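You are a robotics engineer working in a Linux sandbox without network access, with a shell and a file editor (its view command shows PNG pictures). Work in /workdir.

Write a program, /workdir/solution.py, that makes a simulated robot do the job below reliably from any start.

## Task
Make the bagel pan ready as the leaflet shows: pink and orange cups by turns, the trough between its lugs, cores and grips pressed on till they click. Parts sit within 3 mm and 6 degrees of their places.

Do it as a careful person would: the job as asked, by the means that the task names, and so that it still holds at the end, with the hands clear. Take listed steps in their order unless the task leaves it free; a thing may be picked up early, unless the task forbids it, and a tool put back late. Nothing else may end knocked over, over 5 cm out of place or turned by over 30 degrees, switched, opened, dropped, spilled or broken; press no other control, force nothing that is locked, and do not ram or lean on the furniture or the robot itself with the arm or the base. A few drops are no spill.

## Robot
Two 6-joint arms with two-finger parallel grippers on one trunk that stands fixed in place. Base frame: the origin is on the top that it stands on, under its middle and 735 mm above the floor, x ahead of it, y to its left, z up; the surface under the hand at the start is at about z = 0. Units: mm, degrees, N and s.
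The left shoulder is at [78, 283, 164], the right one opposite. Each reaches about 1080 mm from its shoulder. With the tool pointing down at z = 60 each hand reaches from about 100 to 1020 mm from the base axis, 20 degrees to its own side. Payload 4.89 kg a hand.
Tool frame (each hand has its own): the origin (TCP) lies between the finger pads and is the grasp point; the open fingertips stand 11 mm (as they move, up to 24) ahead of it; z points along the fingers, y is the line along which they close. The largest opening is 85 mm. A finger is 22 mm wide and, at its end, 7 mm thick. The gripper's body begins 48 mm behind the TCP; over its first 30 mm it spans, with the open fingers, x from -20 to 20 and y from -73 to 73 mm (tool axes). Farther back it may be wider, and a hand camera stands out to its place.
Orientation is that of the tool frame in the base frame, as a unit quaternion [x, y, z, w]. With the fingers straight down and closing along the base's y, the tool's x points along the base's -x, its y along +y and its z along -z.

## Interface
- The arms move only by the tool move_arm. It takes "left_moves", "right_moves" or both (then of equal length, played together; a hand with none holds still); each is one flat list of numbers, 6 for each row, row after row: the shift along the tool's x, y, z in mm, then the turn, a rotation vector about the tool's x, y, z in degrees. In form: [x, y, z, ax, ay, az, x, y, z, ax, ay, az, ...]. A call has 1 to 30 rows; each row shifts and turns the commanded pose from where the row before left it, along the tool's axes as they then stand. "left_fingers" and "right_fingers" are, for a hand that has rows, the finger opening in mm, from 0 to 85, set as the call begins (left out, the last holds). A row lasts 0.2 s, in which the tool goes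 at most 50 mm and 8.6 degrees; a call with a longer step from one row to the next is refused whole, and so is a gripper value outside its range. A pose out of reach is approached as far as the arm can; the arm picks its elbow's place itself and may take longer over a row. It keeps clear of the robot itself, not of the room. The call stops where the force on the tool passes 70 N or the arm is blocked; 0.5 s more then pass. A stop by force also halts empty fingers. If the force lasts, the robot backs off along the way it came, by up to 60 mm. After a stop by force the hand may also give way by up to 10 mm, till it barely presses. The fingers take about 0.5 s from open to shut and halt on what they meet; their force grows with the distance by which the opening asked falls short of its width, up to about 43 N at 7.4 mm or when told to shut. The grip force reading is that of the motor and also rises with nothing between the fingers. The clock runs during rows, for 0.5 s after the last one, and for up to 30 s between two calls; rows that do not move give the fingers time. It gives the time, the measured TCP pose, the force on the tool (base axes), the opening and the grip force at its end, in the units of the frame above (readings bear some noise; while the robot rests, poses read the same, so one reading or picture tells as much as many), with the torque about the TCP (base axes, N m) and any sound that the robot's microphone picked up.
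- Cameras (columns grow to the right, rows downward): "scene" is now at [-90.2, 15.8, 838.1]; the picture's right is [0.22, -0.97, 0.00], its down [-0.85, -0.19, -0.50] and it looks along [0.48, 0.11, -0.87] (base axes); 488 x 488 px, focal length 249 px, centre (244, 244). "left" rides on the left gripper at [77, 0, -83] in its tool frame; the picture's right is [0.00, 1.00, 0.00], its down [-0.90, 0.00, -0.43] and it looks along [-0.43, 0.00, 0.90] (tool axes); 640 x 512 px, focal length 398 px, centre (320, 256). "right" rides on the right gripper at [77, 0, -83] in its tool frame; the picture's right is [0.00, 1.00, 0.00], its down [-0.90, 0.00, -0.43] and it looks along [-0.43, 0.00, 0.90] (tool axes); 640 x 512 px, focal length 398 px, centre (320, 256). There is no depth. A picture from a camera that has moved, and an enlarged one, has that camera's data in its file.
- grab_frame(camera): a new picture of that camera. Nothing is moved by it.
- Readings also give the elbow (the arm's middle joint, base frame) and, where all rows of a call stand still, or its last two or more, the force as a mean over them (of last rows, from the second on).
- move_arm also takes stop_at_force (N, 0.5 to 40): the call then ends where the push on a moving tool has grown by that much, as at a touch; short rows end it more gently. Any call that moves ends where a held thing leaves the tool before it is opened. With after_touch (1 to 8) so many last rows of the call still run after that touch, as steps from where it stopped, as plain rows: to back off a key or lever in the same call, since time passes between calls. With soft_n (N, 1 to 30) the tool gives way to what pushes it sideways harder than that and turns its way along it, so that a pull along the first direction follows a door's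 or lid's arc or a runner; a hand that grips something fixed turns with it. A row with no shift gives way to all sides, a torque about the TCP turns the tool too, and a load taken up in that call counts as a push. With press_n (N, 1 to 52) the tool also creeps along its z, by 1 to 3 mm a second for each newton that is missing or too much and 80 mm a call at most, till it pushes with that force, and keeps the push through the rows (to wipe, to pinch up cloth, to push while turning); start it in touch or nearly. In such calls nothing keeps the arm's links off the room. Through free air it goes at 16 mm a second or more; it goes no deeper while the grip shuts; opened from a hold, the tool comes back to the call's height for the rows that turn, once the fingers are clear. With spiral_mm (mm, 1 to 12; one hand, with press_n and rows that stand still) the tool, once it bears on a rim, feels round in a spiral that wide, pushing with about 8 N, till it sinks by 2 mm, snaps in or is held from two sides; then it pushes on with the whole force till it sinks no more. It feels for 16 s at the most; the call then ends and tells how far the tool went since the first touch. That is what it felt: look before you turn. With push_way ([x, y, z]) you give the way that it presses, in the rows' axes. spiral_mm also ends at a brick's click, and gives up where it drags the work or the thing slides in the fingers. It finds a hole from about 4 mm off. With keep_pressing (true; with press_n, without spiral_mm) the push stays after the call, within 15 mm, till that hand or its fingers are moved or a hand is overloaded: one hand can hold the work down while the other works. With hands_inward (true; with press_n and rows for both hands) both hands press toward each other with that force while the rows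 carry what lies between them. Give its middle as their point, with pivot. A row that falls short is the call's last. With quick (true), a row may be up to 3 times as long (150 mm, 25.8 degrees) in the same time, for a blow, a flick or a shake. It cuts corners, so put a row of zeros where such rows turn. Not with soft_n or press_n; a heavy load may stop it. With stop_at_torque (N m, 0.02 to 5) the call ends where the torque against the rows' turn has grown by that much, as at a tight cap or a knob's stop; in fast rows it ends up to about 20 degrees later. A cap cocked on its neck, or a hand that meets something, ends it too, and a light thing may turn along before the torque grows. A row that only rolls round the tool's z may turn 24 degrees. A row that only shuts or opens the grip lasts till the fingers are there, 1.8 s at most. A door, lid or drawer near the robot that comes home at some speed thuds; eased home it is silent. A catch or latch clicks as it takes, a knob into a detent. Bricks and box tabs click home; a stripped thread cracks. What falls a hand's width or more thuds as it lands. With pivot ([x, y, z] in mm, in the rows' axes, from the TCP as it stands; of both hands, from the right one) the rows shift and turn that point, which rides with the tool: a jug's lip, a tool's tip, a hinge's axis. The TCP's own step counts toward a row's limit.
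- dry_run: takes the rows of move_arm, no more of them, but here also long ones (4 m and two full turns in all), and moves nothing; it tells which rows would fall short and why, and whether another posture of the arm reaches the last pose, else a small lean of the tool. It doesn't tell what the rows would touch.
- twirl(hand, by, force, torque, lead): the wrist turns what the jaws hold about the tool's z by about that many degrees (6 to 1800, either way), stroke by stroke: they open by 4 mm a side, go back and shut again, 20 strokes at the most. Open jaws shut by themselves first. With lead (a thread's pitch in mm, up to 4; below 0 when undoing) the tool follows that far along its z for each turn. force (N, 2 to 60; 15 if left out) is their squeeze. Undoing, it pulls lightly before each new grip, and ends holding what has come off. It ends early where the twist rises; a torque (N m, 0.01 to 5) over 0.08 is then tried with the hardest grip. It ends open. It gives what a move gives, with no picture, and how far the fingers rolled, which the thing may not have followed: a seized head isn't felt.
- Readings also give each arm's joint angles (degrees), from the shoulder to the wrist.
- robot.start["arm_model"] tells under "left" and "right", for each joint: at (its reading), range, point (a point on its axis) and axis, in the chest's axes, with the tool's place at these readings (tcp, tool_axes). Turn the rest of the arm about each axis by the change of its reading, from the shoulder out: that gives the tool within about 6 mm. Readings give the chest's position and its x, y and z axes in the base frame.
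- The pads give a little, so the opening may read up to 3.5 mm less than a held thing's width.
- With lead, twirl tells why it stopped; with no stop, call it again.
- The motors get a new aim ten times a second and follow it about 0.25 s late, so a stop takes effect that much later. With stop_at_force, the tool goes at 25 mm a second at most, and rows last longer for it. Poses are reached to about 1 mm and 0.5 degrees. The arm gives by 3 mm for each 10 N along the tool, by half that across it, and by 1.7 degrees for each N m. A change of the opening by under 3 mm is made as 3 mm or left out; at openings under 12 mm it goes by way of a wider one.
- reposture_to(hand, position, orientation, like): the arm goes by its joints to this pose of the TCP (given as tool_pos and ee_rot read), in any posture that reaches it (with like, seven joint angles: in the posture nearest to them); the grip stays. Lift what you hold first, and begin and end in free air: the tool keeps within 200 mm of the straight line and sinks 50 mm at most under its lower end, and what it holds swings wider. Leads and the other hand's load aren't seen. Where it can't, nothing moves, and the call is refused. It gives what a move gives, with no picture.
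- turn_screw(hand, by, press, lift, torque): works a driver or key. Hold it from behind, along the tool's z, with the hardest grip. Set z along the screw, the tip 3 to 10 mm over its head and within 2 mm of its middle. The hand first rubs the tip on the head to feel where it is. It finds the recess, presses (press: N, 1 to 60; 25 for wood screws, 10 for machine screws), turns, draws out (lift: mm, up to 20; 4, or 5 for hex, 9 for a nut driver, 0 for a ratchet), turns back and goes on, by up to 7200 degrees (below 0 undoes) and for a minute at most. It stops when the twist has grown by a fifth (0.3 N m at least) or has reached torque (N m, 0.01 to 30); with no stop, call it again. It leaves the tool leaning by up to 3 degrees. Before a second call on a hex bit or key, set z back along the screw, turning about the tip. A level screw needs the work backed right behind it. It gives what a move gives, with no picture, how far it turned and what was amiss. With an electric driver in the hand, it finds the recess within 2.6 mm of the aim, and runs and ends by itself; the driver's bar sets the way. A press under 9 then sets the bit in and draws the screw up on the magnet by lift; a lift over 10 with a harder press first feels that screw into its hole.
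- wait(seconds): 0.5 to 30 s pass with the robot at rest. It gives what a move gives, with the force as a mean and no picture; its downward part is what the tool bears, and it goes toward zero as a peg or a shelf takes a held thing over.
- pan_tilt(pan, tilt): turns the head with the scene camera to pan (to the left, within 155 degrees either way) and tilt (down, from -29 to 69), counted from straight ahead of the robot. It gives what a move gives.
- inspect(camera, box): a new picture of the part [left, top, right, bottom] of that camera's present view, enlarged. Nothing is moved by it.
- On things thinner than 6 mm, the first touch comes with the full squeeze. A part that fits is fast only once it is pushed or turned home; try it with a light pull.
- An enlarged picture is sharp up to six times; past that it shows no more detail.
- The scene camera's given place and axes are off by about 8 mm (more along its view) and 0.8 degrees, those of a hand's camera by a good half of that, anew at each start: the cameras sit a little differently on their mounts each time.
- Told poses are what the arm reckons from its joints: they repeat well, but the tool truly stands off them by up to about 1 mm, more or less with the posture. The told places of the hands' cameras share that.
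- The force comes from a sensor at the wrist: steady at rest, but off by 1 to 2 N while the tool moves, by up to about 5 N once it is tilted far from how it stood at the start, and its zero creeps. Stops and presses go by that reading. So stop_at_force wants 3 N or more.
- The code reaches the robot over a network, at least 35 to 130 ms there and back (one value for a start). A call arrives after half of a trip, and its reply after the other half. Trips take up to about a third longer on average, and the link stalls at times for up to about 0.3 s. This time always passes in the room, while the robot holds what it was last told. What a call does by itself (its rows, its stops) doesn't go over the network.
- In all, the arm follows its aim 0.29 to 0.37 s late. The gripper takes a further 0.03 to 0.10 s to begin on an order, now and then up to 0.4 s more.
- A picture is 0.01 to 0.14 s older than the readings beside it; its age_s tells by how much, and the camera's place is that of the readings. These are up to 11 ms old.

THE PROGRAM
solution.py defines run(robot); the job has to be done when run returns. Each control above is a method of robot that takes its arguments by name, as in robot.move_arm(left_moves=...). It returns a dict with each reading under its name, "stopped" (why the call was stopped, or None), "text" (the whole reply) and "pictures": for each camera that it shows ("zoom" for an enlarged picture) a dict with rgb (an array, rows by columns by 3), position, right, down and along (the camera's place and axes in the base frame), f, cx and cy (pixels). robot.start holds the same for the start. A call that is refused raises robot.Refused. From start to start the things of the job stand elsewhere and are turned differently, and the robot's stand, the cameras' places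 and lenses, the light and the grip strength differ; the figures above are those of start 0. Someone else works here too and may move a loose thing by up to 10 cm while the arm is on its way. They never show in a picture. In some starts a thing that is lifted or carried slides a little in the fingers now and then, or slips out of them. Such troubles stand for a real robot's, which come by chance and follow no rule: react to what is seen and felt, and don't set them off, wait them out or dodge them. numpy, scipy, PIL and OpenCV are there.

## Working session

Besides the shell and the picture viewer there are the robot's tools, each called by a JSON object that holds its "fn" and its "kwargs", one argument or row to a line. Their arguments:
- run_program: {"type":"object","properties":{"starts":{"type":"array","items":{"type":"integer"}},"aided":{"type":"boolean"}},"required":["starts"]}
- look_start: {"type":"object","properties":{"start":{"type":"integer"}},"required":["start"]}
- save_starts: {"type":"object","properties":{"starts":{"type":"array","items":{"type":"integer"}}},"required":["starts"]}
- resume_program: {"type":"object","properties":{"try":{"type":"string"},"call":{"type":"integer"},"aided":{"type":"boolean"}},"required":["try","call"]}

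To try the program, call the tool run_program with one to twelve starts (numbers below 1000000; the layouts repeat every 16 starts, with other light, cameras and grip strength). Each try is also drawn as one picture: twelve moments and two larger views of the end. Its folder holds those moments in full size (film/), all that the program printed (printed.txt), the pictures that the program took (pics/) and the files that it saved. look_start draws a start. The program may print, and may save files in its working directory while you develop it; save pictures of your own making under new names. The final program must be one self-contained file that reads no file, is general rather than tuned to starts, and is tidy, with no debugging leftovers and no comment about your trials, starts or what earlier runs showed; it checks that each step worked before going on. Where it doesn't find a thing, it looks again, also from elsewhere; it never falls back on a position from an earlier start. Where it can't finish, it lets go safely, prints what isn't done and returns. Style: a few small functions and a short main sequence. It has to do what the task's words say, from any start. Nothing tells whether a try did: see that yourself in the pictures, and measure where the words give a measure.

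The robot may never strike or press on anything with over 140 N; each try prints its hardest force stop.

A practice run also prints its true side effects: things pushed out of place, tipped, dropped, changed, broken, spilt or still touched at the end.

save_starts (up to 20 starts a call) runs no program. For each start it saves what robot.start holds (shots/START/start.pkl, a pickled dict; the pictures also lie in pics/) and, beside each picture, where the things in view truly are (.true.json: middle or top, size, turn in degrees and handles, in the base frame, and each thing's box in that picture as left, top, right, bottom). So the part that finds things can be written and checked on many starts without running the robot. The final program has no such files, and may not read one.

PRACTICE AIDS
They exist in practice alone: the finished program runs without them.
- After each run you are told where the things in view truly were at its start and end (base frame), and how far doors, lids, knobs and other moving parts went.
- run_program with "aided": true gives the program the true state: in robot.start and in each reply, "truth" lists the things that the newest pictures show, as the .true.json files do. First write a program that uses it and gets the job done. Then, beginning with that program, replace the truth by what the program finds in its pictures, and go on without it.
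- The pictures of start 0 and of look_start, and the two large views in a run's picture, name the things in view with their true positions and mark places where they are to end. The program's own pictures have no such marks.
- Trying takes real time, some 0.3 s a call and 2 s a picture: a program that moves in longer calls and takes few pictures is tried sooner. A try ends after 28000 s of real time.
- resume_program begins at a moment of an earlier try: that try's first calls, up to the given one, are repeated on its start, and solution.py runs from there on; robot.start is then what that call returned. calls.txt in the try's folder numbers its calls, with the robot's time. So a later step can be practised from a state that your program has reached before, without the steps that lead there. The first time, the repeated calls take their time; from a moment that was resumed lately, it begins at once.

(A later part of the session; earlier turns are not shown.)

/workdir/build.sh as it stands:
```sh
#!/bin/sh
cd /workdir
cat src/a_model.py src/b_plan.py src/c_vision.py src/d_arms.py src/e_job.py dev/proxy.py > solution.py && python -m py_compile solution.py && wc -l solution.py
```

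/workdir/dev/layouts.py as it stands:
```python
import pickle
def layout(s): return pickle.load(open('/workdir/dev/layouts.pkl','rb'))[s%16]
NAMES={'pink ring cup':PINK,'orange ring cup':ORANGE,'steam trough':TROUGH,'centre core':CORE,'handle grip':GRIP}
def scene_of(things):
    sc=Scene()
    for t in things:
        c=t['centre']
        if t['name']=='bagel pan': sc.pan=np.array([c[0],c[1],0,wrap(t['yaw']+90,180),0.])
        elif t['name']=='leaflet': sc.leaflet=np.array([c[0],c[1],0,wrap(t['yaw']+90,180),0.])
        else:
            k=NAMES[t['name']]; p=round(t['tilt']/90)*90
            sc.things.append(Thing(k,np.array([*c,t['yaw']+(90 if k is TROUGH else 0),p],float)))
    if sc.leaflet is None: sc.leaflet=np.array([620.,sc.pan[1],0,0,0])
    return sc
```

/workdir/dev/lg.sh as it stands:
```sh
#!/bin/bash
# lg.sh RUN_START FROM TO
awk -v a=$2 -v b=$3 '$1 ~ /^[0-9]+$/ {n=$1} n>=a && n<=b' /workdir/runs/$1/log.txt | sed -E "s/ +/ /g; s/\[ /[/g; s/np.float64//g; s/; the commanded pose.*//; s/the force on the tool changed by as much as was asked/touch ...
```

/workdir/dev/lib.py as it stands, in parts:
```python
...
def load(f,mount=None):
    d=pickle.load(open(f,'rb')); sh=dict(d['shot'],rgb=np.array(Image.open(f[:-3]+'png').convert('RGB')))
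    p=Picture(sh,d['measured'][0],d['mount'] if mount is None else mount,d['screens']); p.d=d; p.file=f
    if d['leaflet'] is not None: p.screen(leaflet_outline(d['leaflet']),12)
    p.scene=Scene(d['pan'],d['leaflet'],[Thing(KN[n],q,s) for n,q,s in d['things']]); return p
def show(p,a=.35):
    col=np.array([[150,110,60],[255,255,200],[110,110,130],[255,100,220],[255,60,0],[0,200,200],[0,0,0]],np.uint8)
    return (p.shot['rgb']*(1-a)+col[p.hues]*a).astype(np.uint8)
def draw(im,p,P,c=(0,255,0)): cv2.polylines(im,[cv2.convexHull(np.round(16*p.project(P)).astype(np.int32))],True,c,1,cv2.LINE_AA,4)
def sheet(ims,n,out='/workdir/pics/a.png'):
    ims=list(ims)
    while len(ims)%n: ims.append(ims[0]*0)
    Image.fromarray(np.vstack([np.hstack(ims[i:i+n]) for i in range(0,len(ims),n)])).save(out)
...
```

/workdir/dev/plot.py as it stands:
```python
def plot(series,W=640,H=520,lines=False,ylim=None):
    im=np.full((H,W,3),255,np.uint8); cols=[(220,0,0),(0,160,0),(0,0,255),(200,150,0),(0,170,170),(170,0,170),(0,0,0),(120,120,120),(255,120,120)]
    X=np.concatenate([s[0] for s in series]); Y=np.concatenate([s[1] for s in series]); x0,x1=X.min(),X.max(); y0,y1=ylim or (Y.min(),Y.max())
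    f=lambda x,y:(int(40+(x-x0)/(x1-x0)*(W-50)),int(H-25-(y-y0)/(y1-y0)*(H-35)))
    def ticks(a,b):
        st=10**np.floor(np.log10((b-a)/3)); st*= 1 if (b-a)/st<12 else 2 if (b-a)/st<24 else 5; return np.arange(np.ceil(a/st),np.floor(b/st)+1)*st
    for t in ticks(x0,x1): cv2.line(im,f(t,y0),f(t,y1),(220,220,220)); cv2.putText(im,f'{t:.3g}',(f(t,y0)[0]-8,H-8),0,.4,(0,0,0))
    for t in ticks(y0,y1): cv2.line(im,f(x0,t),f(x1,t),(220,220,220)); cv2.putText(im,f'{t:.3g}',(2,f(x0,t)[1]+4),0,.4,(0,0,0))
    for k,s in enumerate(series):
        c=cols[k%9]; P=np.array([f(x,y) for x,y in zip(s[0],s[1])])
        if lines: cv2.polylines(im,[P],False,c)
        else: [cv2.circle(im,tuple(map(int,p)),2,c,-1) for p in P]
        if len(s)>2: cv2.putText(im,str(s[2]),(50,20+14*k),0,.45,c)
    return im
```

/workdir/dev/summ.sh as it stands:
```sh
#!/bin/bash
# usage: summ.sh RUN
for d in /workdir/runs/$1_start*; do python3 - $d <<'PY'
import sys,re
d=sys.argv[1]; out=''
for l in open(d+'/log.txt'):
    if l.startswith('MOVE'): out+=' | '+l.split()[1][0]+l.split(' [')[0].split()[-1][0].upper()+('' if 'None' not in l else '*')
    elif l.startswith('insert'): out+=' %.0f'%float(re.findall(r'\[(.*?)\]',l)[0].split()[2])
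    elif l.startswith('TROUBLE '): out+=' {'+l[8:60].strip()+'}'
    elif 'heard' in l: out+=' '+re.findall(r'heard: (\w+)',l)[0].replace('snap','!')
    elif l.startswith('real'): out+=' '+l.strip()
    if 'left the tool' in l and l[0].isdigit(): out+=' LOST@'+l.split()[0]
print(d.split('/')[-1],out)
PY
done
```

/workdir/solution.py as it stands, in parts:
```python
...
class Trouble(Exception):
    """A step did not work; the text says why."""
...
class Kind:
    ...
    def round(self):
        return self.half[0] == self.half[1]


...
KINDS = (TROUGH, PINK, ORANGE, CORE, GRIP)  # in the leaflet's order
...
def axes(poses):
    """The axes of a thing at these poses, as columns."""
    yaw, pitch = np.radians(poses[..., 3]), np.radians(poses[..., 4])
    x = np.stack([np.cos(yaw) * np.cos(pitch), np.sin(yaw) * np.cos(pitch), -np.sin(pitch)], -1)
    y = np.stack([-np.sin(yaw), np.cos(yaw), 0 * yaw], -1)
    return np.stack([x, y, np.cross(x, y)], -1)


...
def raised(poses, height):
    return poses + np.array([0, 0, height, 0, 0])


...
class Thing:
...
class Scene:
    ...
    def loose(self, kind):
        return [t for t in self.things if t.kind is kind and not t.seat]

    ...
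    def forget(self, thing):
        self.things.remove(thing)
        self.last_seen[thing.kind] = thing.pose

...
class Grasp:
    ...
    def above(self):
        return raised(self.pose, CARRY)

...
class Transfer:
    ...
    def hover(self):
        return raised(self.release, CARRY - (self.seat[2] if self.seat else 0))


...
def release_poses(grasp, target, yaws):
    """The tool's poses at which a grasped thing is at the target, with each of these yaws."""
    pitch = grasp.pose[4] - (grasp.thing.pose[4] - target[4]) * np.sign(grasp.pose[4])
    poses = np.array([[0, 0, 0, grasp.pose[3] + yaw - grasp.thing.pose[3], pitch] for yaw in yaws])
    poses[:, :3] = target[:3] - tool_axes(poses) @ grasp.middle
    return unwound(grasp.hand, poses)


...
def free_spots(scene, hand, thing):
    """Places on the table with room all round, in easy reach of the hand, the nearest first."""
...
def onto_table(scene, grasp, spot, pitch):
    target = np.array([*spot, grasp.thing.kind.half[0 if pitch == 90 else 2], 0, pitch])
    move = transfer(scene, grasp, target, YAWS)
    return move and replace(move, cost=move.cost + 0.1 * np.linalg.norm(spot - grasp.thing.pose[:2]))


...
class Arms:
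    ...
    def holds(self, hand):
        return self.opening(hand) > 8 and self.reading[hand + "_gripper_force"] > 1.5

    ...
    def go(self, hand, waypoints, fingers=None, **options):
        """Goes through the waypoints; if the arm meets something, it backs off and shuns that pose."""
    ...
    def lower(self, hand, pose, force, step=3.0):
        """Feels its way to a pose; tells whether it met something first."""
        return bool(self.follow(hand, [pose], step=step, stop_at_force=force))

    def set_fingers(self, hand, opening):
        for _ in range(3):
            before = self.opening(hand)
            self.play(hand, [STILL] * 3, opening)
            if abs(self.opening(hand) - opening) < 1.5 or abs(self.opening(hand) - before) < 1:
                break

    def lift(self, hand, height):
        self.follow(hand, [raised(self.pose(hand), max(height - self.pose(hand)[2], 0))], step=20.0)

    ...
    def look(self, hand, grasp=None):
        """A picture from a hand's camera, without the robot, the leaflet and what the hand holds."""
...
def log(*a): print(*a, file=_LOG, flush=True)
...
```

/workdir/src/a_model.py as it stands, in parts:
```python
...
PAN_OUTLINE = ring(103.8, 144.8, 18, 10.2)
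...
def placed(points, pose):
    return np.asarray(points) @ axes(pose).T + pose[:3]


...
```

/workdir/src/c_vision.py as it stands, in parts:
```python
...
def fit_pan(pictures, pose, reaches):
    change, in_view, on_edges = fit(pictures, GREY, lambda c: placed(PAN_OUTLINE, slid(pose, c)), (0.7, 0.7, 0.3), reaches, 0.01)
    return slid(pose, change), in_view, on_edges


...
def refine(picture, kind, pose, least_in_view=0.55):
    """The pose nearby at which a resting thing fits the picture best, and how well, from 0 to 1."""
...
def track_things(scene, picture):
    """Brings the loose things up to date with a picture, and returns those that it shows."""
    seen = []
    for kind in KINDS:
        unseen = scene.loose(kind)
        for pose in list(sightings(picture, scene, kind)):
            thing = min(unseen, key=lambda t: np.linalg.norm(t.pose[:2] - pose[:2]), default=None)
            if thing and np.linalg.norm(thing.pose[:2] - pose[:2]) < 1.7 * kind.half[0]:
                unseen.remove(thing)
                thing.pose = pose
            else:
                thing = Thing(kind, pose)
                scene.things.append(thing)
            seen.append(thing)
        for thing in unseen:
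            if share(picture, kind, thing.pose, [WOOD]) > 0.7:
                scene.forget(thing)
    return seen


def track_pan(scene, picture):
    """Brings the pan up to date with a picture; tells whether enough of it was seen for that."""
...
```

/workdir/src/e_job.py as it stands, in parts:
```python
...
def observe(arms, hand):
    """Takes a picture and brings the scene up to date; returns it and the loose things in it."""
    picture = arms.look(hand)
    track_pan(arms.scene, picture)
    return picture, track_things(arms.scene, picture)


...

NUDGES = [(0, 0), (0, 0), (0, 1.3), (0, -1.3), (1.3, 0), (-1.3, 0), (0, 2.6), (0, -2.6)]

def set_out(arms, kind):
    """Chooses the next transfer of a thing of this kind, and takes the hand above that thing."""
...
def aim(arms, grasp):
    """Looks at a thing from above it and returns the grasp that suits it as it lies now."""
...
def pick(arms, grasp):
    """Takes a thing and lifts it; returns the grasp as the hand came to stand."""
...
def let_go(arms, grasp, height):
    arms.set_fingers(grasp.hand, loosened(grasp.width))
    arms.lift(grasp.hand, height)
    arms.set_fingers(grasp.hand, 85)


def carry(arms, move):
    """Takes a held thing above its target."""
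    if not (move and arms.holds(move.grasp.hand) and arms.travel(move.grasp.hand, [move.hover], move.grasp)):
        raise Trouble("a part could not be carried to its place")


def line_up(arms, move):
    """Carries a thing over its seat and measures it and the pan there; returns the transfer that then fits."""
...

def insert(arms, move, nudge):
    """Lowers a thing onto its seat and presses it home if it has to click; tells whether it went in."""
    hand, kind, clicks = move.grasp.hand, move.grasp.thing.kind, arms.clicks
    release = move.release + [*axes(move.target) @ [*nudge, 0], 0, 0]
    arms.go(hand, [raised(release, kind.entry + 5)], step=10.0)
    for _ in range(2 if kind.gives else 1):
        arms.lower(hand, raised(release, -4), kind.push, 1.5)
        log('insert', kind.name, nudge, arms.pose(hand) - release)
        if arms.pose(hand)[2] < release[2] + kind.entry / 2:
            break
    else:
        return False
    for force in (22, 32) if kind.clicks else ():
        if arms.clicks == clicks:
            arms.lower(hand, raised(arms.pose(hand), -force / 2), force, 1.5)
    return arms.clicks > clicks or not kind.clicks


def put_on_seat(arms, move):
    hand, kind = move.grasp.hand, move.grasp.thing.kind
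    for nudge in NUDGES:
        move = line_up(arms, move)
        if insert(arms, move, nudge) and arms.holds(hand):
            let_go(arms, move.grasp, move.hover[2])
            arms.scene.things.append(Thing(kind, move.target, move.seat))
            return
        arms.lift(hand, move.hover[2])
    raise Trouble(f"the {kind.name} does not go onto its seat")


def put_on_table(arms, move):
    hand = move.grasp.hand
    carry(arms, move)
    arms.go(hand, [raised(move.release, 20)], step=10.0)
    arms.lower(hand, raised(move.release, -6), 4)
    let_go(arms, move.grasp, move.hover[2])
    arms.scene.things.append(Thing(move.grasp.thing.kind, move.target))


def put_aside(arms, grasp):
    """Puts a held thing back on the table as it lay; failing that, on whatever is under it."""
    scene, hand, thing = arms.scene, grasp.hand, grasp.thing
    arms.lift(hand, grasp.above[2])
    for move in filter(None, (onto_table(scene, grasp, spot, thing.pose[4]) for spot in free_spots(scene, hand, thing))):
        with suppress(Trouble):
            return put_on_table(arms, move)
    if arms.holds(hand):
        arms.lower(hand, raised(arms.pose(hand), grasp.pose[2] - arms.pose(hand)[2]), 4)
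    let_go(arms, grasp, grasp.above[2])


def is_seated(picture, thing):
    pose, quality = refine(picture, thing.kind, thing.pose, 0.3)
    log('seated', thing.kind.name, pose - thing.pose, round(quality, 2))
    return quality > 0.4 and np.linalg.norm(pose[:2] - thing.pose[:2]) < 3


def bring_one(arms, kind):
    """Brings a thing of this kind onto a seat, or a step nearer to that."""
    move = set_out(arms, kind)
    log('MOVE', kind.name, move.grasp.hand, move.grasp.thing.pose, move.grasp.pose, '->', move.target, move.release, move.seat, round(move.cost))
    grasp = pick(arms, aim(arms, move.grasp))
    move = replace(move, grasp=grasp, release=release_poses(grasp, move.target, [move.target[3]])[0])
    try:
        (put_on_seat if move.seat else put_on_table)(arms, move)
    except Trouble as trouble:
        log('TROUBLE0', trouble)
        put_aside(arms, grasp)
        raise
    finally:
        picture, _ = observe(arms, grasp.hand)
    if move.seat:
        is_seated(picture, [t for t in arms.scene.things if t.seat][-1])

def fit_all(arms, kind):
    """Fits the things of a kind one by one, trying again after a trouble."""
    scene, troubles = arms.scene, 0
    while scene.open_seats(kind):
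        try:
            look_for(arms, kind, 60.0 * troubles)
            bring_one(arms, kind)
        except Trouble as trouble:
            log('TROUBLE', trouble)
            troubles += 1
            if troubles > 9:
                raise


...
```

```bash
cd /workdir && python3 - <<'EOF'
s=open('src/e_job.py').read()
a=s.index('def insert('); b=s.index('def put_on_table')
s=s[:a]+'''def insert(arms, move, nudge):
    """Lowers a thing onto its seat and presses it home if it has to click; tells whether it went in."""
    hand, kind, clicks = move.grasp.hand, move.grasp.thing.kind, arms.clicks
    release = move.release + [*axes(move.target) @ [*nudge, 0], 0, 0]
    arms.go(hand, [raised(release, kind.entry + 5)], step=10.0)
    if kind.gives:  # a squeezed cup's hole is too narrow for the pin
        arms.lower(hand, raised(release, -4), 3, 1.5)
        log('touch', arms.pose(hand) - release)
        arms.set_fingers(hand, move.grasp.width - 12)
    for _ in range(2 if kind.gives else 1):
        arms.lower(hand, raised(release, -4), kind.push, 1.5)
        log('insert', kind.name, nudge, arms.pose(hand) - release)
        if arms.pose(hand)[2] < release[2] + kind.entry / 2:
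            break
    else:
        return False
    for force in (22, 32) if kind.clicks else ():
        if arms.clicks == clicks:
            arms.lower(hand, raised(arms.pose(hand), -force / 2), force, 1.5)
    return arms.clicks > clicks or not kind.clicks


def put_on_seat(arms, move):
    """Fits a held thing, lets it go and checks that it has clicked or is seen on its seat."""
    scene, hand, kind = arms.scene, move.grasp.hand, move.grasp.thing.kind
    for nudge in NUDGES:
        move = line_up(arms, move)
        went_in = insert(arms, move, nudge)
        if went_in or not arms.holds(hand):
            break
        arms.set_fingers(hand, 0)
        arms.lift(hand, move.hover[2])
    else:
        raise Trouble(f"the {kind.name} does not go onto its seat")
    let_go(arms, move.grasp, move.hover[2])
    thing, picture = Thing(kind, move.target, move.seat), arms.look(hand)
    scene.things.append(thing)
    track_pan(scene, picture)
    if not (went_in if kind.clicks else is_seated(picture, thing)):
        scene.forget(thing)
        raise Trouble(f"the {kind.name} is not on its seat")
    track_things(scene, picture)


'''+s[b:]
a=s.index('def is_seated('); b=s.index('def fit_all')
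s=s[:a]+'''def is_seated(picture, thing):
    pose, quality = refine(picture, thing.kind, thing.pose, 0.3)
    log('seated', thing.kind.name, pose - thing.pose, round(quality, 2))
    return quality > 0.5 and np.linalg.norm(pose[:2] - thing.pose[:2]) < 3


def bring_one(arms, kind):
    """Brings a thing of this kind onto a seat, or a step nearer to that."""
    move = set_out(arms, kind)
    log('MOVE', kind.name, move.grasp.hand, move.grasp.thing.pose, move.grasp.pose, '->', move.target, move.release, move.seat, round(move.cost))
    grasp = pick(arms, aim(arms, move.grasp))
    move = replace(move, grasp=grasp, release=release_poses(grasp, move.target, [move.target[3]])[0])
    try:
        (put_on_seat if move.seat else put_on_table)(arms, move)
    except Trouble as trouble:
        log('TROUBLE0', trouble)
        put_aside(arms, grasp)
        raise


'''+s[b:]
s=s.replace('''    arms.scene.things.append(Thing(move.grasp.thing.kind, move.target))
''','''    arms.scene.things.append(Thing(move.grasp.thing.kind, move.target))
    observe(arms, hand)
''')
a=s.index('def put_aside('); b=s.index('def is_seated')
s=s[:a]+'''def put_aside(arms, grasp):
    """Puts a thing that is still held back on the table as it lay; failing that, on whatever is under it."""
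    scene, hand, thing = arms.scene, grasp.hand, grasp.thing
    arms.lift(hand, grasp.above[2])
    for spot in free_spots(scene, hand, thing):
        with suppress(Trouble):
            if arms.holds(hand):
                return put_on_table(arms, onto_table(scene, grasp, spot, thing.pose[4]))
    if arms.holds(hand):
        arms.lower(hand, raised(arms.pose(hand), grasp.pose[2] - arms.pose(hand)[2]), 4)
    scene.last_seen[thing.kind] = arms.pose(hand)
    let_go(arms, grasp, grasp.above[2])
    observe(arms, hand)


'''+s[b:]
s=s.replace('''    hand = move.grasp.hand
    carry(arms, move)
''','''    carry(arms, move)
    hand = move.grasp.hand
''')
s=s.replace("if troubles > 9:","if troubles > 4:")
s=s.replace("NUDGES = [(0, 0), (0, 0), (0, 1.3), (0, -1.3), (1.3, 0), (-1.3, 0), (0, 2.6), (0, -2.6)]","NUDGES = [(0, 0), (0, 0), (0, 1.3), (0, -1.3), (1.3, 0), (-1.3, 0), (0, 2.6), (0, -2.6)]")
open('src/e_job.py','w').write(s)
s=open('src/c_vision.py').read()
s=s.replace('''    for kind in KINDS:
        unseen = scene.loose(kind)''','''    for kind in filter(scene.open_seats, KINDS):
        unseen = scene.loose(kind)''')
open('src/c_vision.py','w').write(s)
s=open('dev/summ.sh').read()
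s=s.replace("    elif l.startswith('TROUBLE ')","    elif l.startswith('touch'): out+=' t%.0f'%float(re.findall(r'\\[(.*?)\\]',l)[0].split()[2])\n    elif l.startswith('TROUBLE ')")
open('dev/summ.sh','w').write(s)
EOF
./build.sh; python3 -m pyflakes solution.py 2>&1 | head
```

```text
1356 solution.py
python3.13: No module named pyflakes
```

{"fn": "run_program", "kwargs": {
  "starts": [9,10,11],
  "aided": true
}}

```text
start 9: the program ran to its end; ended at 882 s after 652 calls; force stops 0; side effects: none; picture: runs/022_start9/film.png
truly, at the start (base frame, mm): bagel pan middle [274.0, 105.0, 20.0], turned -81.0 degrees; pink ring cup middle [216.0, 322.0, 12.0], turned -96.0 degrees; orange ring cup middle [315.0, 325.0, 12.0], turned -97.0 degrees; pink ring cup middle [344.0, 444.0, 12.0], turned -75.0 degrees; orange ring cup middle [228.0, 460.0, 12.0], turned 179.0 degrees; pink ring cup middle [407.0, 328.0, 12.0], turned -29.0 degrees; orange ring cup middle [448.0, 456.0, 12.0], turned -84.0 degrees; steam trough middle [384.0, -210.0, 12.0], turned -96.0 degrees; centre core middle [242.0, -223.0, 10.0], turned 103.0 degrees; centre core middle [297.0, -291.0, 10.0], turned 128.0 degrees; handle grip middle [447.0, -76.0, 9.0], turned -16.0 degrees; handle grip middle [556.0, -133.0, 13.0], turned -106.0 degrees; leaflet middle [595.0, 177.0, 133.0], turned -89.0 degrees
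truly, at the end (base frame, mm): bagel pan middle [274.0, 105.0, 20.0], turned -81.0 degrees; pink ring cup middle [202.0, 183.0, 16.0], turned -84.0 degrees; orange ring cup middle [320.0, 202.0, 16.0], turned -66.0 degrees; pink ring cup middle [229.0, 10.0, 16.0], turned -48.0 degrees; orange ring cup middle [215.0, 97.0, 16.0], turned 173.0 degrees; pink ring cup middle [333.0, 115.0, 16.0], turned -33.0 degrees; orange ring cup middle [347.0, 28.0, 16.0], turned -93.0 degrees; steam trough middle [274.0, 106.0, 16.0], turned -81.0 degrees; centre core middle [334.0, 115.0, 26.0], turned -125.0 degrees; centre core middle [229.0, 9.0, 26.0], turned -82.0 degrees; centre core middle [242.0, -223.0, 10.0], turned 103.0 degrees; centre core middle [347.0, 28.0, 26.0], turned -73.0 degrees; centre core middle [320.0, 202.0, 26.0], turned -142.0 degrees; centre core middle [320.0, -275.0, 17.0], turned -80.0 degrees; handle grip middle [447.0, -76.0, 9.0], turned -16.0 degrees; handle grip middle [556.0, -133.0, 13.0], turned -106.0 degrees
Not done: the core does not go onto its seat

start 10: the program ran to its end; ended at 534 s after 382 calls; force stops 0; side effects: none; picture: runs/022_start10/film.png
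truly, at the start (base frame, mm): bagel pan middle [326.0, 51.0, 20.0], turned -118.0 degrees; pink ring cup middle [240.0, 281.0, 12.0], turned -89.0 degrees; orange ring cup middle [377.0, 279.0, 12.0], turned -94.0 degrees; pink ring cup middle [393.0, 376.0, 12.0], turned -89.0 degrees; orange ring cup middle [254.0, 394.0, 12.0], turned 42.0 degrees; pink ring cup middle [471.0, 291.0, 12.0], turned -87.0 degrees; orange ring cup middle [504.0, 405.0, 12.0], turned -77.0 degrees; steam trough middle [405.0, -227.0, 12.0], turned -91.0 degrees; centre core middle [272.0, -168.0, 17.0], turned -107.0 degrees; centre core middle [196.0, -198.0, 17.0], turned -72.0 degrees; centre core middle [260.0, -274.0, 17.0], turned -55.0 degrees; centre core middle [347.0, -169.0, 17.0], turned -111.0 degrees; centre core middle [287.0, -227.0, 17.0], turned -65.0 degrees; centre core middle [340.0, -317.0, 10.0], turned -26.0 degrees; handle grip middle [537.0, -209.0, 13.0], turned -110.0 degrees; handle grip middle [411.0, -333.0, 13.0], turned -82.0 degrees
truly, at the end (base frame, mm): bagel pan middle [327.0, 50.0, 20.0], turned -118.0 degrees; pink ring cup middle [232.0, 2.0, 16.0], turned -88.0 degrees; orange ring cup middle [337.0, -56.0, 16.0], turned -105.0 degrees; pink ring cup middle [316.0, 156.0, 16.0], turned -88.0 degrees; orange ring cup middle [274.0, 79.0, 16.0], turned 43.0 degrees; pink ring cup middle [380.0, 22.0, 16.0], turned -91.0 degrees; orange ring cup middle [421.0, 99.0, 16.0], turned -132.0 degrees; steam trough middle [327.0, 51.0, 16.0], turned -118.0 degrees; centre core middle [379.0, 22.0, 26.0], turned -112.0 degrees; centre core middle [316.0, 156.0, 26.0], turned -70.0 degrees; centre core middle [274.0, 79.0, 26.0], turned -55.0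 degrees; centre core middle [421.0, 99.0, 26.0], turned -115.0 degrees; centre core middle [338.0, -56.0, 26.0], turned -62.0 degrees; centre core middle [232.0, 2.0, 26.0], turned 113.0 degrees; handle grip middle [396.0, 179.0, 35.0], turned -118.0 degrees; handle grip middle [257.0, -78.0, 35.0], turned -119.0 degrees

start 11: the program ran to its end; ended at 1857 s after 1228 calls; force stops 0; side effects: none; picture: runs/022_start11/film.png
truly, at the start (base frame, mm): bagel pan middle [200.0, -46.0, 20.0], turned -90.0 degrees; pink ring cup middle [172.0, 178.0, 12.0], turned -114.0 degrees; orange ring cup middle [259.0, 179.0, 12.0], turned -90.0 degrees; pink ring cup middle [289.0, 284.0, 12.0], turned -97.0 degrees; orange ring cup middle [190.0, 305.0, 12.0], turned -65.0 degrees; pink ring cup middle [365.0, 112.0, 12.0], turned -68.0 degrees; orange ring cup middle [381.0, 325.0, 12.0], turned -70.0 degrees; steam trough middle [298.0, -355.0, 12.0], turned -96.0 degrees; centre core middle [68.0, -202.0, 10.0], turned -94.0 degrees; handle grip middle [415.0, -285.0, 9.0], turned 16.0 degrees; handle grip middle [357.0, -225.0, 13.0], turned -89.0 degrees; leaflet middle [542.0, -5.0, 133.0], turned -89.0 degrees
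truly, at the end (base frame, mm): bagel pan middle [200.0, -45.0, 20.0], turned -90.0 degrees; pink ring cup middle [142.0, -134.0, 16.0], turned -78.0 degrees; orange ring cup middle [260.0, 43.0, 16.0], turned -66.0 degrees; pink ring cup middle [140.0, 42.0, 16.0], turned -114.0 degrees; orange ring cup middle [141.0, -45.0, 16.0], turned -57.0 degrees; pink ring cup middle [261.0, -45.0, 16.0], turned -64.0 degrees; orange ring cup middle [262.0, -133.0, 16.0], turned -43.0 degrees; steam trough middle [201.0, -46.0, 16.0], turned -89.0 degrees; centre core middle [140.0, -46.0, 26.0], turned 73.0 degrees; centre core middle [260.0, 43.0, 26.0], turned -165.0 degrees; centre core middle [260.0, -45.0, 26.0], turned -91.0 degrees; centre core middle [141.0, -134.0, 26.0], turned -134.0 degrees; centre core middle [261.0, -133.0, 26.0], turned -124.0 degrees; handle grip middle [415.0, -285.0, 9.0], turned 16.0 degrees; handle grip middle [357.0, -225.0, 13.0], turned -89.0 degrees
Not done: no core is where a hand can take it
```

```bash
cd /workdir; dev/summ.sh 022 | cut -c1-900
```

```text
022_start10  | tR 7 7 7 -0 | pL t17 9 | pL t17 8 | pL t18 4 | oL t17 12 12 | oL {the orange cup has to be taken another way} | oL t18 8 | oL t17 12 11 | cR 1 ! | cR 1 ! | cR 1 ! | cR 1 ! | cR 2 ! | cR* | cR 1 ! | gR 1 ! | gR 1 ! real 882 cpu 27
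022_start11  | tR -0 | pL t17 10 12 | pL t18 10 9 | pL t18 12 10 | oL t18 10 12 | oL t18 9 | oL t17 12 12 | cR 1 ! | cR 1 ! | cR 0 ! | cR 1 ! | cR* | cR* | cR* | cR 1 ! {no core is where a hand can take it} {no core is where a hand can take it} {no core is where a hand can take it} {no core is where a hand can take it} {no core is where a hand can take it} real 2638 cpu 152
022_start9  | tR 0 | pL t17 8 | pL t17 11 10 | pL t18 13 12 | oL t17 10 9 | oL t18 7 | oL t17 14 13 | cR 2 ! | cR 2 ! | cR 2 ! | cR 2 ! | cR* | cR 16 17 17 19 16 16 16 18 {the core does not go onto its seat} | cR 17 17 17 17 17 18 19 18 {the core does not go onto its seat} | cR 17 17 17 19 17 17 19 18 {the core does not go onto its seat} | cR 18 17 17 18 17 17 17 17 {the core does not go onto its seat} | cR 17 17 16 17 17 18 16 17 {the core does not go onto its seat} real 1805 cpu 38
```

```bash
cd /workdir && dev/lg.sh 022_start9 74 125 170 | cut -c1-150 | grep -v "look"
```

```text
75 t109.2 left n7 {} [332.4, 114.8, 86.4] F [0.9, 0.8, -0.1] w 41.2 36.9
77 t111.2 left n4 {} [333.0, 114.8, 61.3] F [0.4, 0.1, 0.2] w 41.2 36.7
78 t113.2 left n21 {stop: 3} [333.1, 114.6, 54.5] F [0.8, 0.5, 1.3] w 41.2 36.5 stopped in row 7 : touch
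touch [0.49 0.13 17.4 0.2 0.01]
79 t114.8 left n3 {f: 51.0} [333.1, 114.6, 54.5] F [0.8, 0.2, 0.6] w 50.8 0.0
80 t117.7 left n16 {stop: 7} [333.5, 114.9, 45.4] F [-0.2, 1.0, 4.3] w 50.8 0.6 stopped in row 11 : touch
insert pink cup (0, 0) [0.89 0.43 8.3 0.2 -0.24]
81 t119.3 left n3 {f: 70.0} [333.4, 114.8, 44.4] F [0.3, 0.3, -0.2] w 69.9 0.1
82 t120.8 left n4 {} [333.5, 114.8, 85.9] F [0.0, 0.4, -0.6] w 69.9 0.1
83 t122.4 left n3 {f: 85.0} [333.5, 114.7, 85.9] F [-0.2, 0.3, -0.7] w 84.8 0.0
seated pink cup [0.45 -0.01 0. -1.11 0. ] 0.97
86 t126.0 left n10 {f: 74.0} [346.8, 444.3, 83.1] F [-0.4, 0.4, -0.3] w 74.0 0.0
MOVE pink cup left [344.16 444.86 12. 0.93 0. ] [345.74 444.86 29.98 0. 10. ] -> [228.19 8.88 16. 30. 0. ] [229.57 9.64 33.98 29.07 10. ] (-60, -88, 4
88 t127.7 left n2 {} [347.1, 443.3, 84.3] F [-0.4, 0.3, -0.2] w 74.0 0.1
89 t130.8 left n12 {stop: 7} [346.3, 443.4, 30.4] F [-0.6, 1.1, 0.1] w 74.0 0.0
90 t133.0 left n3 {f: 0.0} [346.7, 443.4, 33.0] F [0.3, -0.1, 9.3] w 40.8 37.7
91 t134.3 left n3 {f: 0.0} [346.6, 443.4, 33.0] F [0.0, -0.2, 9.3] w 40.8 37.2
92 t135.9 left n4 {} [346.1, 443.1, 87.4] F [0.1, 0.5, -0.5] w 40.8 37.1
94 t139.4 left n13 {} [229.5, 10.2, 85.9] F [-0.2, 0.7, -0.5] w 40.8 37.5
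96 t141.4 left n4 {} [230.0, 10.0, 61.3] F [0.2, 0.1, -0.1] w 40.8 37.0
97 t143.5 left n21 {stop: 3} [230.3, 9.9, 54.4] F [0.0, 0.2, 0.4] w 40.8 37.3 stopped in row 7 : touch
touch [0.24 -0.08 17.4 -0.12 -0.34]
98 t145.0 left n3 {f: 51.0} [230.3, 9.8, 54.3] F [-0.2, 0.4, 0.3] w 51.6 0.0
99 t147.4 left n16 {stop: 7} [229.9, 10.2, 47.6] F [-0.3, 1.1, 2.2] w 51.6 0.6 stopped in row 9 : touch
insert pink cup (0, 0) [-0.16 0.22 10.6 -0.15 0.04]
100 t148.8 left n11 {stop: 7} [230.1, 10.1, 47.3] F [-0.9, 0.7, 2.5] w 51.6 0.8 stopped in row 3 : touch
insert pink cup (0, 0) [0.04 0.12 10.3 -0.27 0.02]
101 t150.3 left n3 {f: 70.0} [229.7, 10.0, 46.5] F [0.1, 0.0, 0.2] w 70.9 0.1
102 t151.7 left n3 {} [229.4, 10.1, 86.0] F [-0.3, 0.8, -0.5] w 70.9 0.1
103 t153.2 left n3 {f: 85.0} [229.4, 10.1, 86.0] F [-0.2, 1.0, -0.3] w 85.2 0.0
seated pink cup [0.95 0.83 0. -0.55 0. ] 0.99
106 t156.8 left n10 {f: 74.0} [217.7, 321.4, 82.1] F [-1.2, 0.9, 0.2] w 74.4 0.0
MOVE pink cup left [215.93 323.91 12. 2.8 0. ] [219.87 321.64 28.89 -30. 30. ] -> [200.56 182.39 16. 15. 0. ] [204.9 180.99 32.89 -17.8 30. ] (-60, 88
108 t158.4 left n2 {} [219.9, 320.6, 83.3] F [-1.1, 1.0, 0.0] w 74.4 0.0
109 t161.5 left n12 {stop: 7} [220.1, 320.7, 28.4] F [-1.4, 1.0, 0.3] w 74.4 0.1
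110 t163.1 left n3 {f: 0.0} [221.2, 319.9, 31.6] F [-0.8, -1.7, 10.7] w 42.0 37.7
111 t164.4 left n3 {f: 0.0} [221.2, 319.9, 31.6] F [-1.1, -1.3, 10.8] w 42.0 36.1
112 t166.0 left n4 {} [219.4, 321.0, 85.0] F [-1.3, 0.8, -0.7] w 42.0 35.4
114 t167.9 left n5 {} [205.9, 180.5, 85.6] F [-1.4, 1.6, -0.1] w 42.0 35.8
116 t169.8 left n4 {} [206.2, 180.8, 60.8] F [-1.0, 0.9, 0.0] w 42.0 35.2
117 t171.7 left n21 {stop: 3} [206.2, 180.9, 53.4] F [-1.5, 1.0, 0.6] w 42.0 35.5 stopped in row 7 : touch
touch [-0.05 -0.21 17.8 -0.17 -0.32]
118 t173.9 left n3 {f: 51.0} [206.2, 180.7, 53.4] F [-1.3, 1.3, 0.1] w 50.8 0.1
119 t175.9 left n16 {stop: 7} [206.7, 181.1, 48.6] F [-1.6, 0.9, 3.0] w 51.2 0.8 stopped in row 7 : touch
insert pink cup (0, 0) [0.45 -0.01 13. -0.26 0.09]
120 t177.5 left n13 {stop: 7} [206.6, 181.3, 48.0] F [-2.1, 0.8, 3.6] w 51.2 0.5 stopped in row 5 : touch
insert pink cup (0, 0) [0.35 0.19 12.4 0.31 -0.1 ]
121 t179.9 left n3 {f: 70.0} [206.6, 181.3, 48.5] F [-1.1, 1.0, -0.2] w 69.9 0.1
122 t181.2 left n3 {} [205.9, 181.3, 84.7] F [-1.6, 0.6, -0.6] w 69.9 0.1
123 t182.8 left n3 {f: 85.0} [205.9, 181.3, 84.5] F [-1.5, 0.8, -0.4] w 85.2 0.1
seated pink cup [0.65 0.01 0. 0.19 0. ] 1.0
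```

```bash
cd /workdir && grep -n "MOVE core" runs/022_start9/log.txt | cut -c1-260; grep -n "insert core" runs/022_start9/log.txt | sed -n 1,16p
```

```text
188:MOVE core right [278.23 -95.19  17.    -2.42   0.  ] [278.23 -95.19  40.14   0.     0.  ] -> [346.3  28.6  25.3   0.    0. ] [346.3   28.6   48.44   2.42   0.  ] (60, -88, 8.3, 0) 15
206:MOVE core right [ 179.71 -125.53   17.      1.69    0.  ] [ 179.71 -125.53   40.14   -0.      0.  ] -> [333.37 114.16  25.3    0.     0.  ] [333.37 114.16  48.44  -1.69   0.  ] (60, 0, 8.3, 0) 15
224:MOVE core right [ 189.16 -182.24   17.      3.7     0.  ] [ 191.79 -182.24   39.91   -0.     10.  ] -> [319.56 201.43  25.3  -30.     0.  ] [321.75 199.97  48.21 -33.7   10.  ] (60, 88, 8.3, 0) 28
242:MOVE core right [ 125.66 -160.84   17.      2.73    0.  ] [ 128.2  -160.16   39.91   15.     10.  ] -> [228.27   8.71  25.3    0.     0.  ] [230.84   9.27  48.21  12.27  10.  ] (-60, -88, 8.3, 0) 26
260:MOVE core right [ 297.26 -290.42    9.5   128.41   90.  ] [ 289.74 -280.94   26.94  128.41   50.  ] -> [ 320. -275.   17.  105.    0.] [ 324.51 -291.85   29.1   105.    -40.  ] None 54
275:MOVE core right [ 320. -275.   17.  105.    0.] [ 320.   -275.     40.14    0.      0.  ] -> [221.13  59.68  25.3  105.     0.  ] [221.13  59.68  48.44   0.     0.  ] (-60, 0, 8.3, 0) 15
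349:MOVE core right [ 320.67 -275.36   17.    103.78    0.  ] [ 320.67 -275.36   40.14    0.      0.  ] -> [219.59  64.71  25.3  105.     0.  ] [219.59  64.71  48.44   1.22   0.  ] (-60, 0, 8.3, 0) 15
423:MOVE core right [ 321.05 -275.63   17.    107.71    0.  ] [ 321.05 -275.63   40.14    0.      0.  ] -> [219.37  65.01  25.3  105.     0.  ] [219.37  65.01  48.44  -2.71   0.  ] (-60, 0, 8.3, 0) 15
497:MOVE core right [ 321.12 -274.57   17.    109.1     0.  ] [ 321.12 -274.57   40.14    0.      0.  ] -> [219.53  64.74  25.3  105.     0.  ] [219.53  64.74  48.44  -4.1    0.  ] (-60, 0, 8.3, 0) 16
571:MOVE core right [ 319.59 -274.52   17.    103.89    0.  ] [ 319.59 -274.52   40.14   -0.      0.  ] -> [219.68  63.49  25.3  105.     0.  ] [219.68  63.49  48.44   1.11   0.  ] (-60, 0, 8.3, 0) 15
199:insert core (0, 0) [-0.08  0.28  1.6  -0.02 -0.  ]
217:insert core (0, 0) [0.35 0.6  1.6  0.2  0.12]
235:insert core (0, 0) [ 0.62  0.46  1.7  -0.15 -0.31]
253:insert core (0, 0) [ 0.22  0.49  1.8  -0.15 -0.06]
286:insert core (0, 0) [ 0.04 -1.05 16.3   0.34 -0.11]
293:insert core (0, 0) [ 0.17  0.15 16.7  -0.23 -0.12]
300:insert core (0, 1.3) [ 0.24 -0.13 17.    0.34  0.34]
307:insert core (0, -1.3) [ 0.23  0.43 18.6  -0.23 -0.11]
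314:insert core (1.3, 0) [-0.38 -1.01 16.5  -0.23 -0.11]
321:insert core (-1.3, 0) [ 0.96  0.07 16.4   0.34  0.34]
328:insert core (0, 2.6) [-0.19 -0.43 16.4  -0.23 -0.23]
335:insert core (0, -2.6) [ 0.22 -0.59 18.    0.34 -0.11]
360:insert core (0, 0) [-0.18 -0.62 17.3   0.05  0.  ]
367:insert core (0, 0) [ 0.17 -0.18 17.4  -0.07 -0.  ]
374:insert core (0, 1.3) [-0.01 -0.31 17.4   0.16 -0.  ]
381:insert core (0, -1.3) [ 0.04 -0.24 16.8   0.05 -0.12]
```

```bash
cd /workdir && sed -n 260,286p runs/022_start9/log.txt | cut -c1-110; cat > dev/v15.py <<'EOF'
exec(open('/workdir/dev/lib.py').read())
ims=[]
for f in sys.argv[1:]:
    p=load(f); im=show(p,.2); draw(im,p,placed(PAN_OUTLINE,p.scene.pan),(255,255,0)); old=p.scene.pan.copy()
    r=fit_pan([p],p.scene.pan,(5,2,1.5)); ok=track_pan(p.scene,p); draw(im,p,placed(PAN_OUTLINE,p.scene.pan)); print(f,old,r,ok,p.scene.pan); ims.append(im)
sheet(ims,min(3,len(ims)))
EOF
python3 dev/v15.py $(sed -n 258,286p runs/022_start9/log.txt | grep " look " | awk '{printf "runs/022_start9/p%03d.pkl ",$1}')
```

```text
MOVE core right [ 297.26 -290.42    9.5   128.41   90.  ] [ 289.74 -280.94   26.94  128.41   50.  ] -> [ 320. 
260 look right [ 289.88 -280.87   80.81  128.4    50.01] centre core [297.0, -291.0, 10.0] yaw 128.0 tilt 90 r
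261 t397.4 right n2 {} [290.2, -281.4, 80.6] F [-0.8, -2.7, 0.8] w 30.4 0.0
262 t400.6 right n12 {'stop_at_force': 7} [290.1, -281.5, 26.9] F [-0.2, -2.2, 0.8] w 30.4 0.1
263 t402.1 right n3 {'right_fingers': 0.0} [290.1, -281.5, 26.8] F [-0.6, -2.2, 0.8] w 16.4 40.1
264 t403.5 right n3 {'right_fingers': 0.0} [290.1, -281.5, 26.8] F [-0.4, -2.6, 1.0] w 16.4 39.7
265 t405.0 right n4 {} [289.2, -280.8, 80.4] F [-1.1, -2.4, 0.2] w 16.4 40.5
267 t408.8 right n14 {} [323.8, -291.1, 82.6] F [1.2, 0.4, -0.3] w 16.4 40.3
268 t410.6 right n5 {} [323.8, -291.3, 48.8] F [1.0, -0.2, 0.1] w 16.4 39.7
269 t413.1 right n10 {'stop_at_force': 4} [324.2, -291.6, 29.3] F [1.6, -0.9, 0.4] w 16.4 39.9 stopped in row 
270 t414.6 right n3 {'right_fingers': 26.0} [324.2, -291.5, 29.3] F [1.3, -0.6, -0.2] w 26.0 0.1
271 t416.1 right n4 {} [323.6, -291.3, 82.5] F [0.7, -0.2, -0.6] w 26.0 0.1
272 t418.0 right n3 {'right_fingers': 85.0} [323.6, -291.4, 82.5] F [0.7, 0.0, -0.4] w 85.2 0.0
273 look right [ 324.02 -291.51   82.78  104.87  -39.86] centre core [320.0, -275.0, 17.0] yaw -78.0 tilt 0 re
275 t423.3 right n17 {'right_fingers': 30.0} [320.2, -274.9, 93.9] F [0.0, -0.8, 0.5] w 30.0 0.2
MOVE core right [ 320. -275.   17.  105.    0.] [ 320.   -275.     40.14    0.      0.  ] -> [221.13  59.68  2
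276 look right [ 320.06 -274.97   94.07    0.07    0.07] centre core [320.0, -275.0, 17.0] yaw -78.0 tilt 0 re
277 t424.9 right n2 {} [320.2, -274.9, 93.9] F [0.0, -0.8, 0.3] w 30.0 0.1
278 t428.1 right n12 {'stop_at_force': 7} [320.2, -275.6, 40.5] F [0.0, -0.2, 1.4] w 30.0 0.1
279 t429.6 right n3 {'right_fingers': 0.0} [320.1, -275.6, 40.5] F [0.0, -0.5, 0.5] w 16.0 40.1
280 t430.9 right n3 {'right_fingers': 0.0} [320.1, -275.6, 40.5] F [0.2, -0.3, 0.6] w 16.0 39.6
281 t432.5 right n4 {} [319.5, -275.6, 94.8] F [-0.1, -0.6, -0.2] w 16.0 40.1
283 t435.4 right n10 {} [221.3, 59.2, 94.6] F [0.1, -0.7, 0.5] w 16.0 39.7
284 look right [221.52  59.54  94.53  -0.07  -0.03] centre core [221.0, 59.0, 71.0] yaw -77.0 tilt 0 rel [ 0.3
285 t437.3 right n4 {} [220.8, 59.2, 69.7] F [0.4, -0.6, 0.9] w 16.0 39.6
286 t439.3 right n18 {'stop_at_force': 8} [221.1, 58.5, 65.1] F [0.1, -1.9, 3.0] w 16.0 39.5 stopped in row 7 
insert core (0, 0) [ 0.04 -1.05 16.3   0.34 -0.11]
runs/022_start9/p257.pkl [273.68 105.02   0.     9.09   0.  ] (array([274.05, 104.99,   0.  ,   9.08,   0.  ]), np.float64(0.4186046511627907), np.float64(0.7972726125226238)) True [274.05 104.99   0.     9.08   0.  ]
runs/022_start9/p260.pkl [274.05 104.99   0.     9.08   0.  ] (array([274.05, 104.99,   0.  ,   9.08,   0.  ]), np.float64(0.0), np.float64(0.0)) False [274.05 104.99   0.     9.08   0.  ]
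runs/022_start9/p273.pkl [274.05 104.99   0.     9.08   0.  ] (array([275.62,  89.59,   0.  ,   9.12,   0.  ]), np.float64(0.7125), np.float64(0.4458168585696933)) True [280.42  68.86   0.     8.8    0.  ]
runs/022_start9/p276.pkl [280.42  68.86   0.     8.8    0.  ] (array([280.42,  68.86,   0.  ,   8.8 ,   0.  ]), np.float64(0.0), np.float64(0.0)) False [280.42  68.86   0.     8.8    0.  ]
runs/022_start9/p284.pkl [280.42  68.86   0.     8.8    0.  ] (array([279.82,  69.04,   0.  ,   9.11,   0.  ]), np.float64(0.5354330708661418), np.float64(0.5145240621207189)) True [279.82  69.04   0.     9.11   0.  ]
```

View /workdir/pics/a.png

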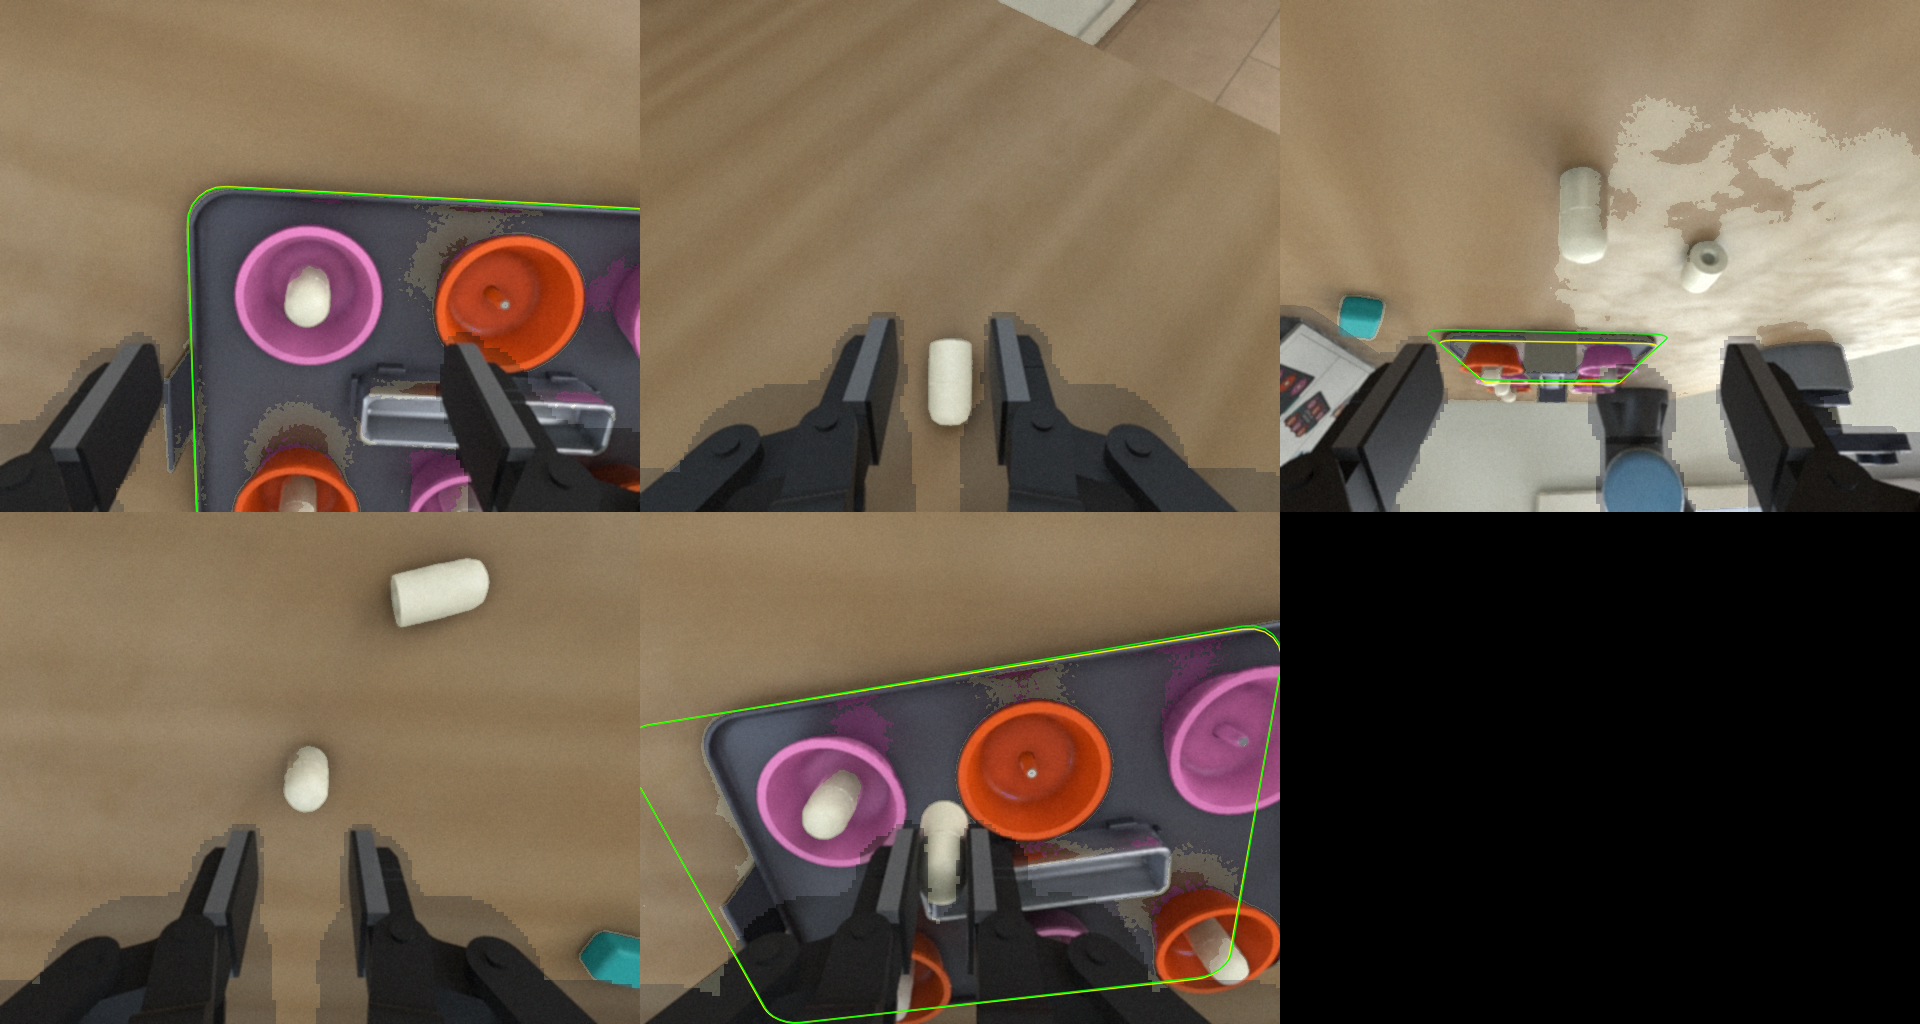

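```bash
cd /workdir && grep "MOVE core\|THINGS\|TROUBLE" runs/022_start11/log.txt | sed -E 's/ +/ /g; s/array//g' | cut -c1-900; grep -c dry runs/022_start11/log.txt
```

```text
THINGS [('pink cup', ([364.59, 111.41, 12. , -2.84, 0. ])), ('orange cup', ([381.17, 324.33, 12. , 2.56, 0. ])), ('pink cup', ([171.71, 177.83, 12. , 5.38, 0. ])), ('pink cup', ([288.71, 283.62, 12. , -0.8 , 0. ])), ('orange cup', ([189.41, 303.26, 12. , -5.23, 0. ])), ('orange cup', ([259.09, 178.39, 12. , 9.29, 0. ])), ('core', ([ 68.46, -202.04, 9.5 , -94.34, 90. ])), ('core', ([ 125.97, -277.43, 17. , 6.39, 0. ])), ('trough', ([ 298.14, -356.63, 12. , -6.48, 0. ])), ('grip', ([ 357.34, -225.26, 13. , -88.64, 0. ])), ('grip', ([ 414.8 , -285.32, 9. , 16.25, 90. ])), ('core', ([ 52.98, -273.73, 17. , 4.52, 0. ])), ('core', ([ 143.43, -314.23, 17. , 2.44, 0. ])), ('core', ([ 182.08, -311.98, 17. , -4.97, 0. ]))]
MOVE core right [ 182.12 -311.98 17. -1.55 0. ] [ 188.68 -308.19 38.11 30. 30. ] -> [ 259.99 -133.56 25.3 -30. 0. ] [ 267.55 -133.35 46.41 1.55 30. ] (60, -88, 8.3, 0) 49
MOVE core right [ 126.08 -277.57 17. 6.29 0. ] [ 128.04 -270.26 38.11 75. 30. ] -> [259.31 -45.7 25.3 0. 0. ] [262.06 -38.65 46.41 68.71 30. ] (60, 0, 8.3, 0) 54
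MOVE core right [ 52.91 -273.7 17. 5.94 0. ] [ 55.42 -264.3 36.6 75. 40. ] -> [258.94 42.58 25.3 -45. 0. ] [267.82 46.55 44.9 24.06 40. ] (60, 88, 8.3, 0) 65
MOVE core right [ 143.27 -314.04 17. 9.83 0. ] [ 150.15 -307.16 36.6 45. 40. ] -> [ 140.18 -134.61 25.3 -30. 0. ] [ 149.87 -133.74 44.9 5.17 40. ] (-60, -88, 8.3, 0) 62
MOVE core right [ 68.45 -202.41 9.5 -94.09 90. ] [ 68.82 -197.25 29.44 85.91 20. ] -> [ 270. -250. 9.5 135. 90. ] [ 273.66 -253.66 29.44 -45. 20. ] None 43
MOVE core right [ 267.07 -253.3 9.5 134.52 90. ] [ 268.82 -251.59 27.66 44.52 10. ] -> [ 270. -250. 9.5 45. 90. ] [ 271.73 -251.73 27.66 -45. 10. ] None 50
MOVE core right [ 269.51 -251.35 9.5 45.13 90. ] [ 278.04 -242.78 26.94 45.13 50. ] -> [ 320. -300. 17. -90. 0.] [ 320. -282.56 29.1 -90. -40. ] None 34
MOVE core right [ 319.18 -300.76 17. -88.62 0. ] [ 321.81 -300.76 39.91 0. 10. ] -> [140.07 -46.48 25.3 -75. 0. ] [142.63 -45.86 48.21 13.62 10. ] (-60, 0, 8.3, 0) 26
TROUBLE no core is where a hand can take it
TROUBLE no core is where a hand can take it
TROUBLE no core is where a hand can take it
TROUBLE no core is where a hand can take it
TROUBLE no core is where a hand can take it
23
```

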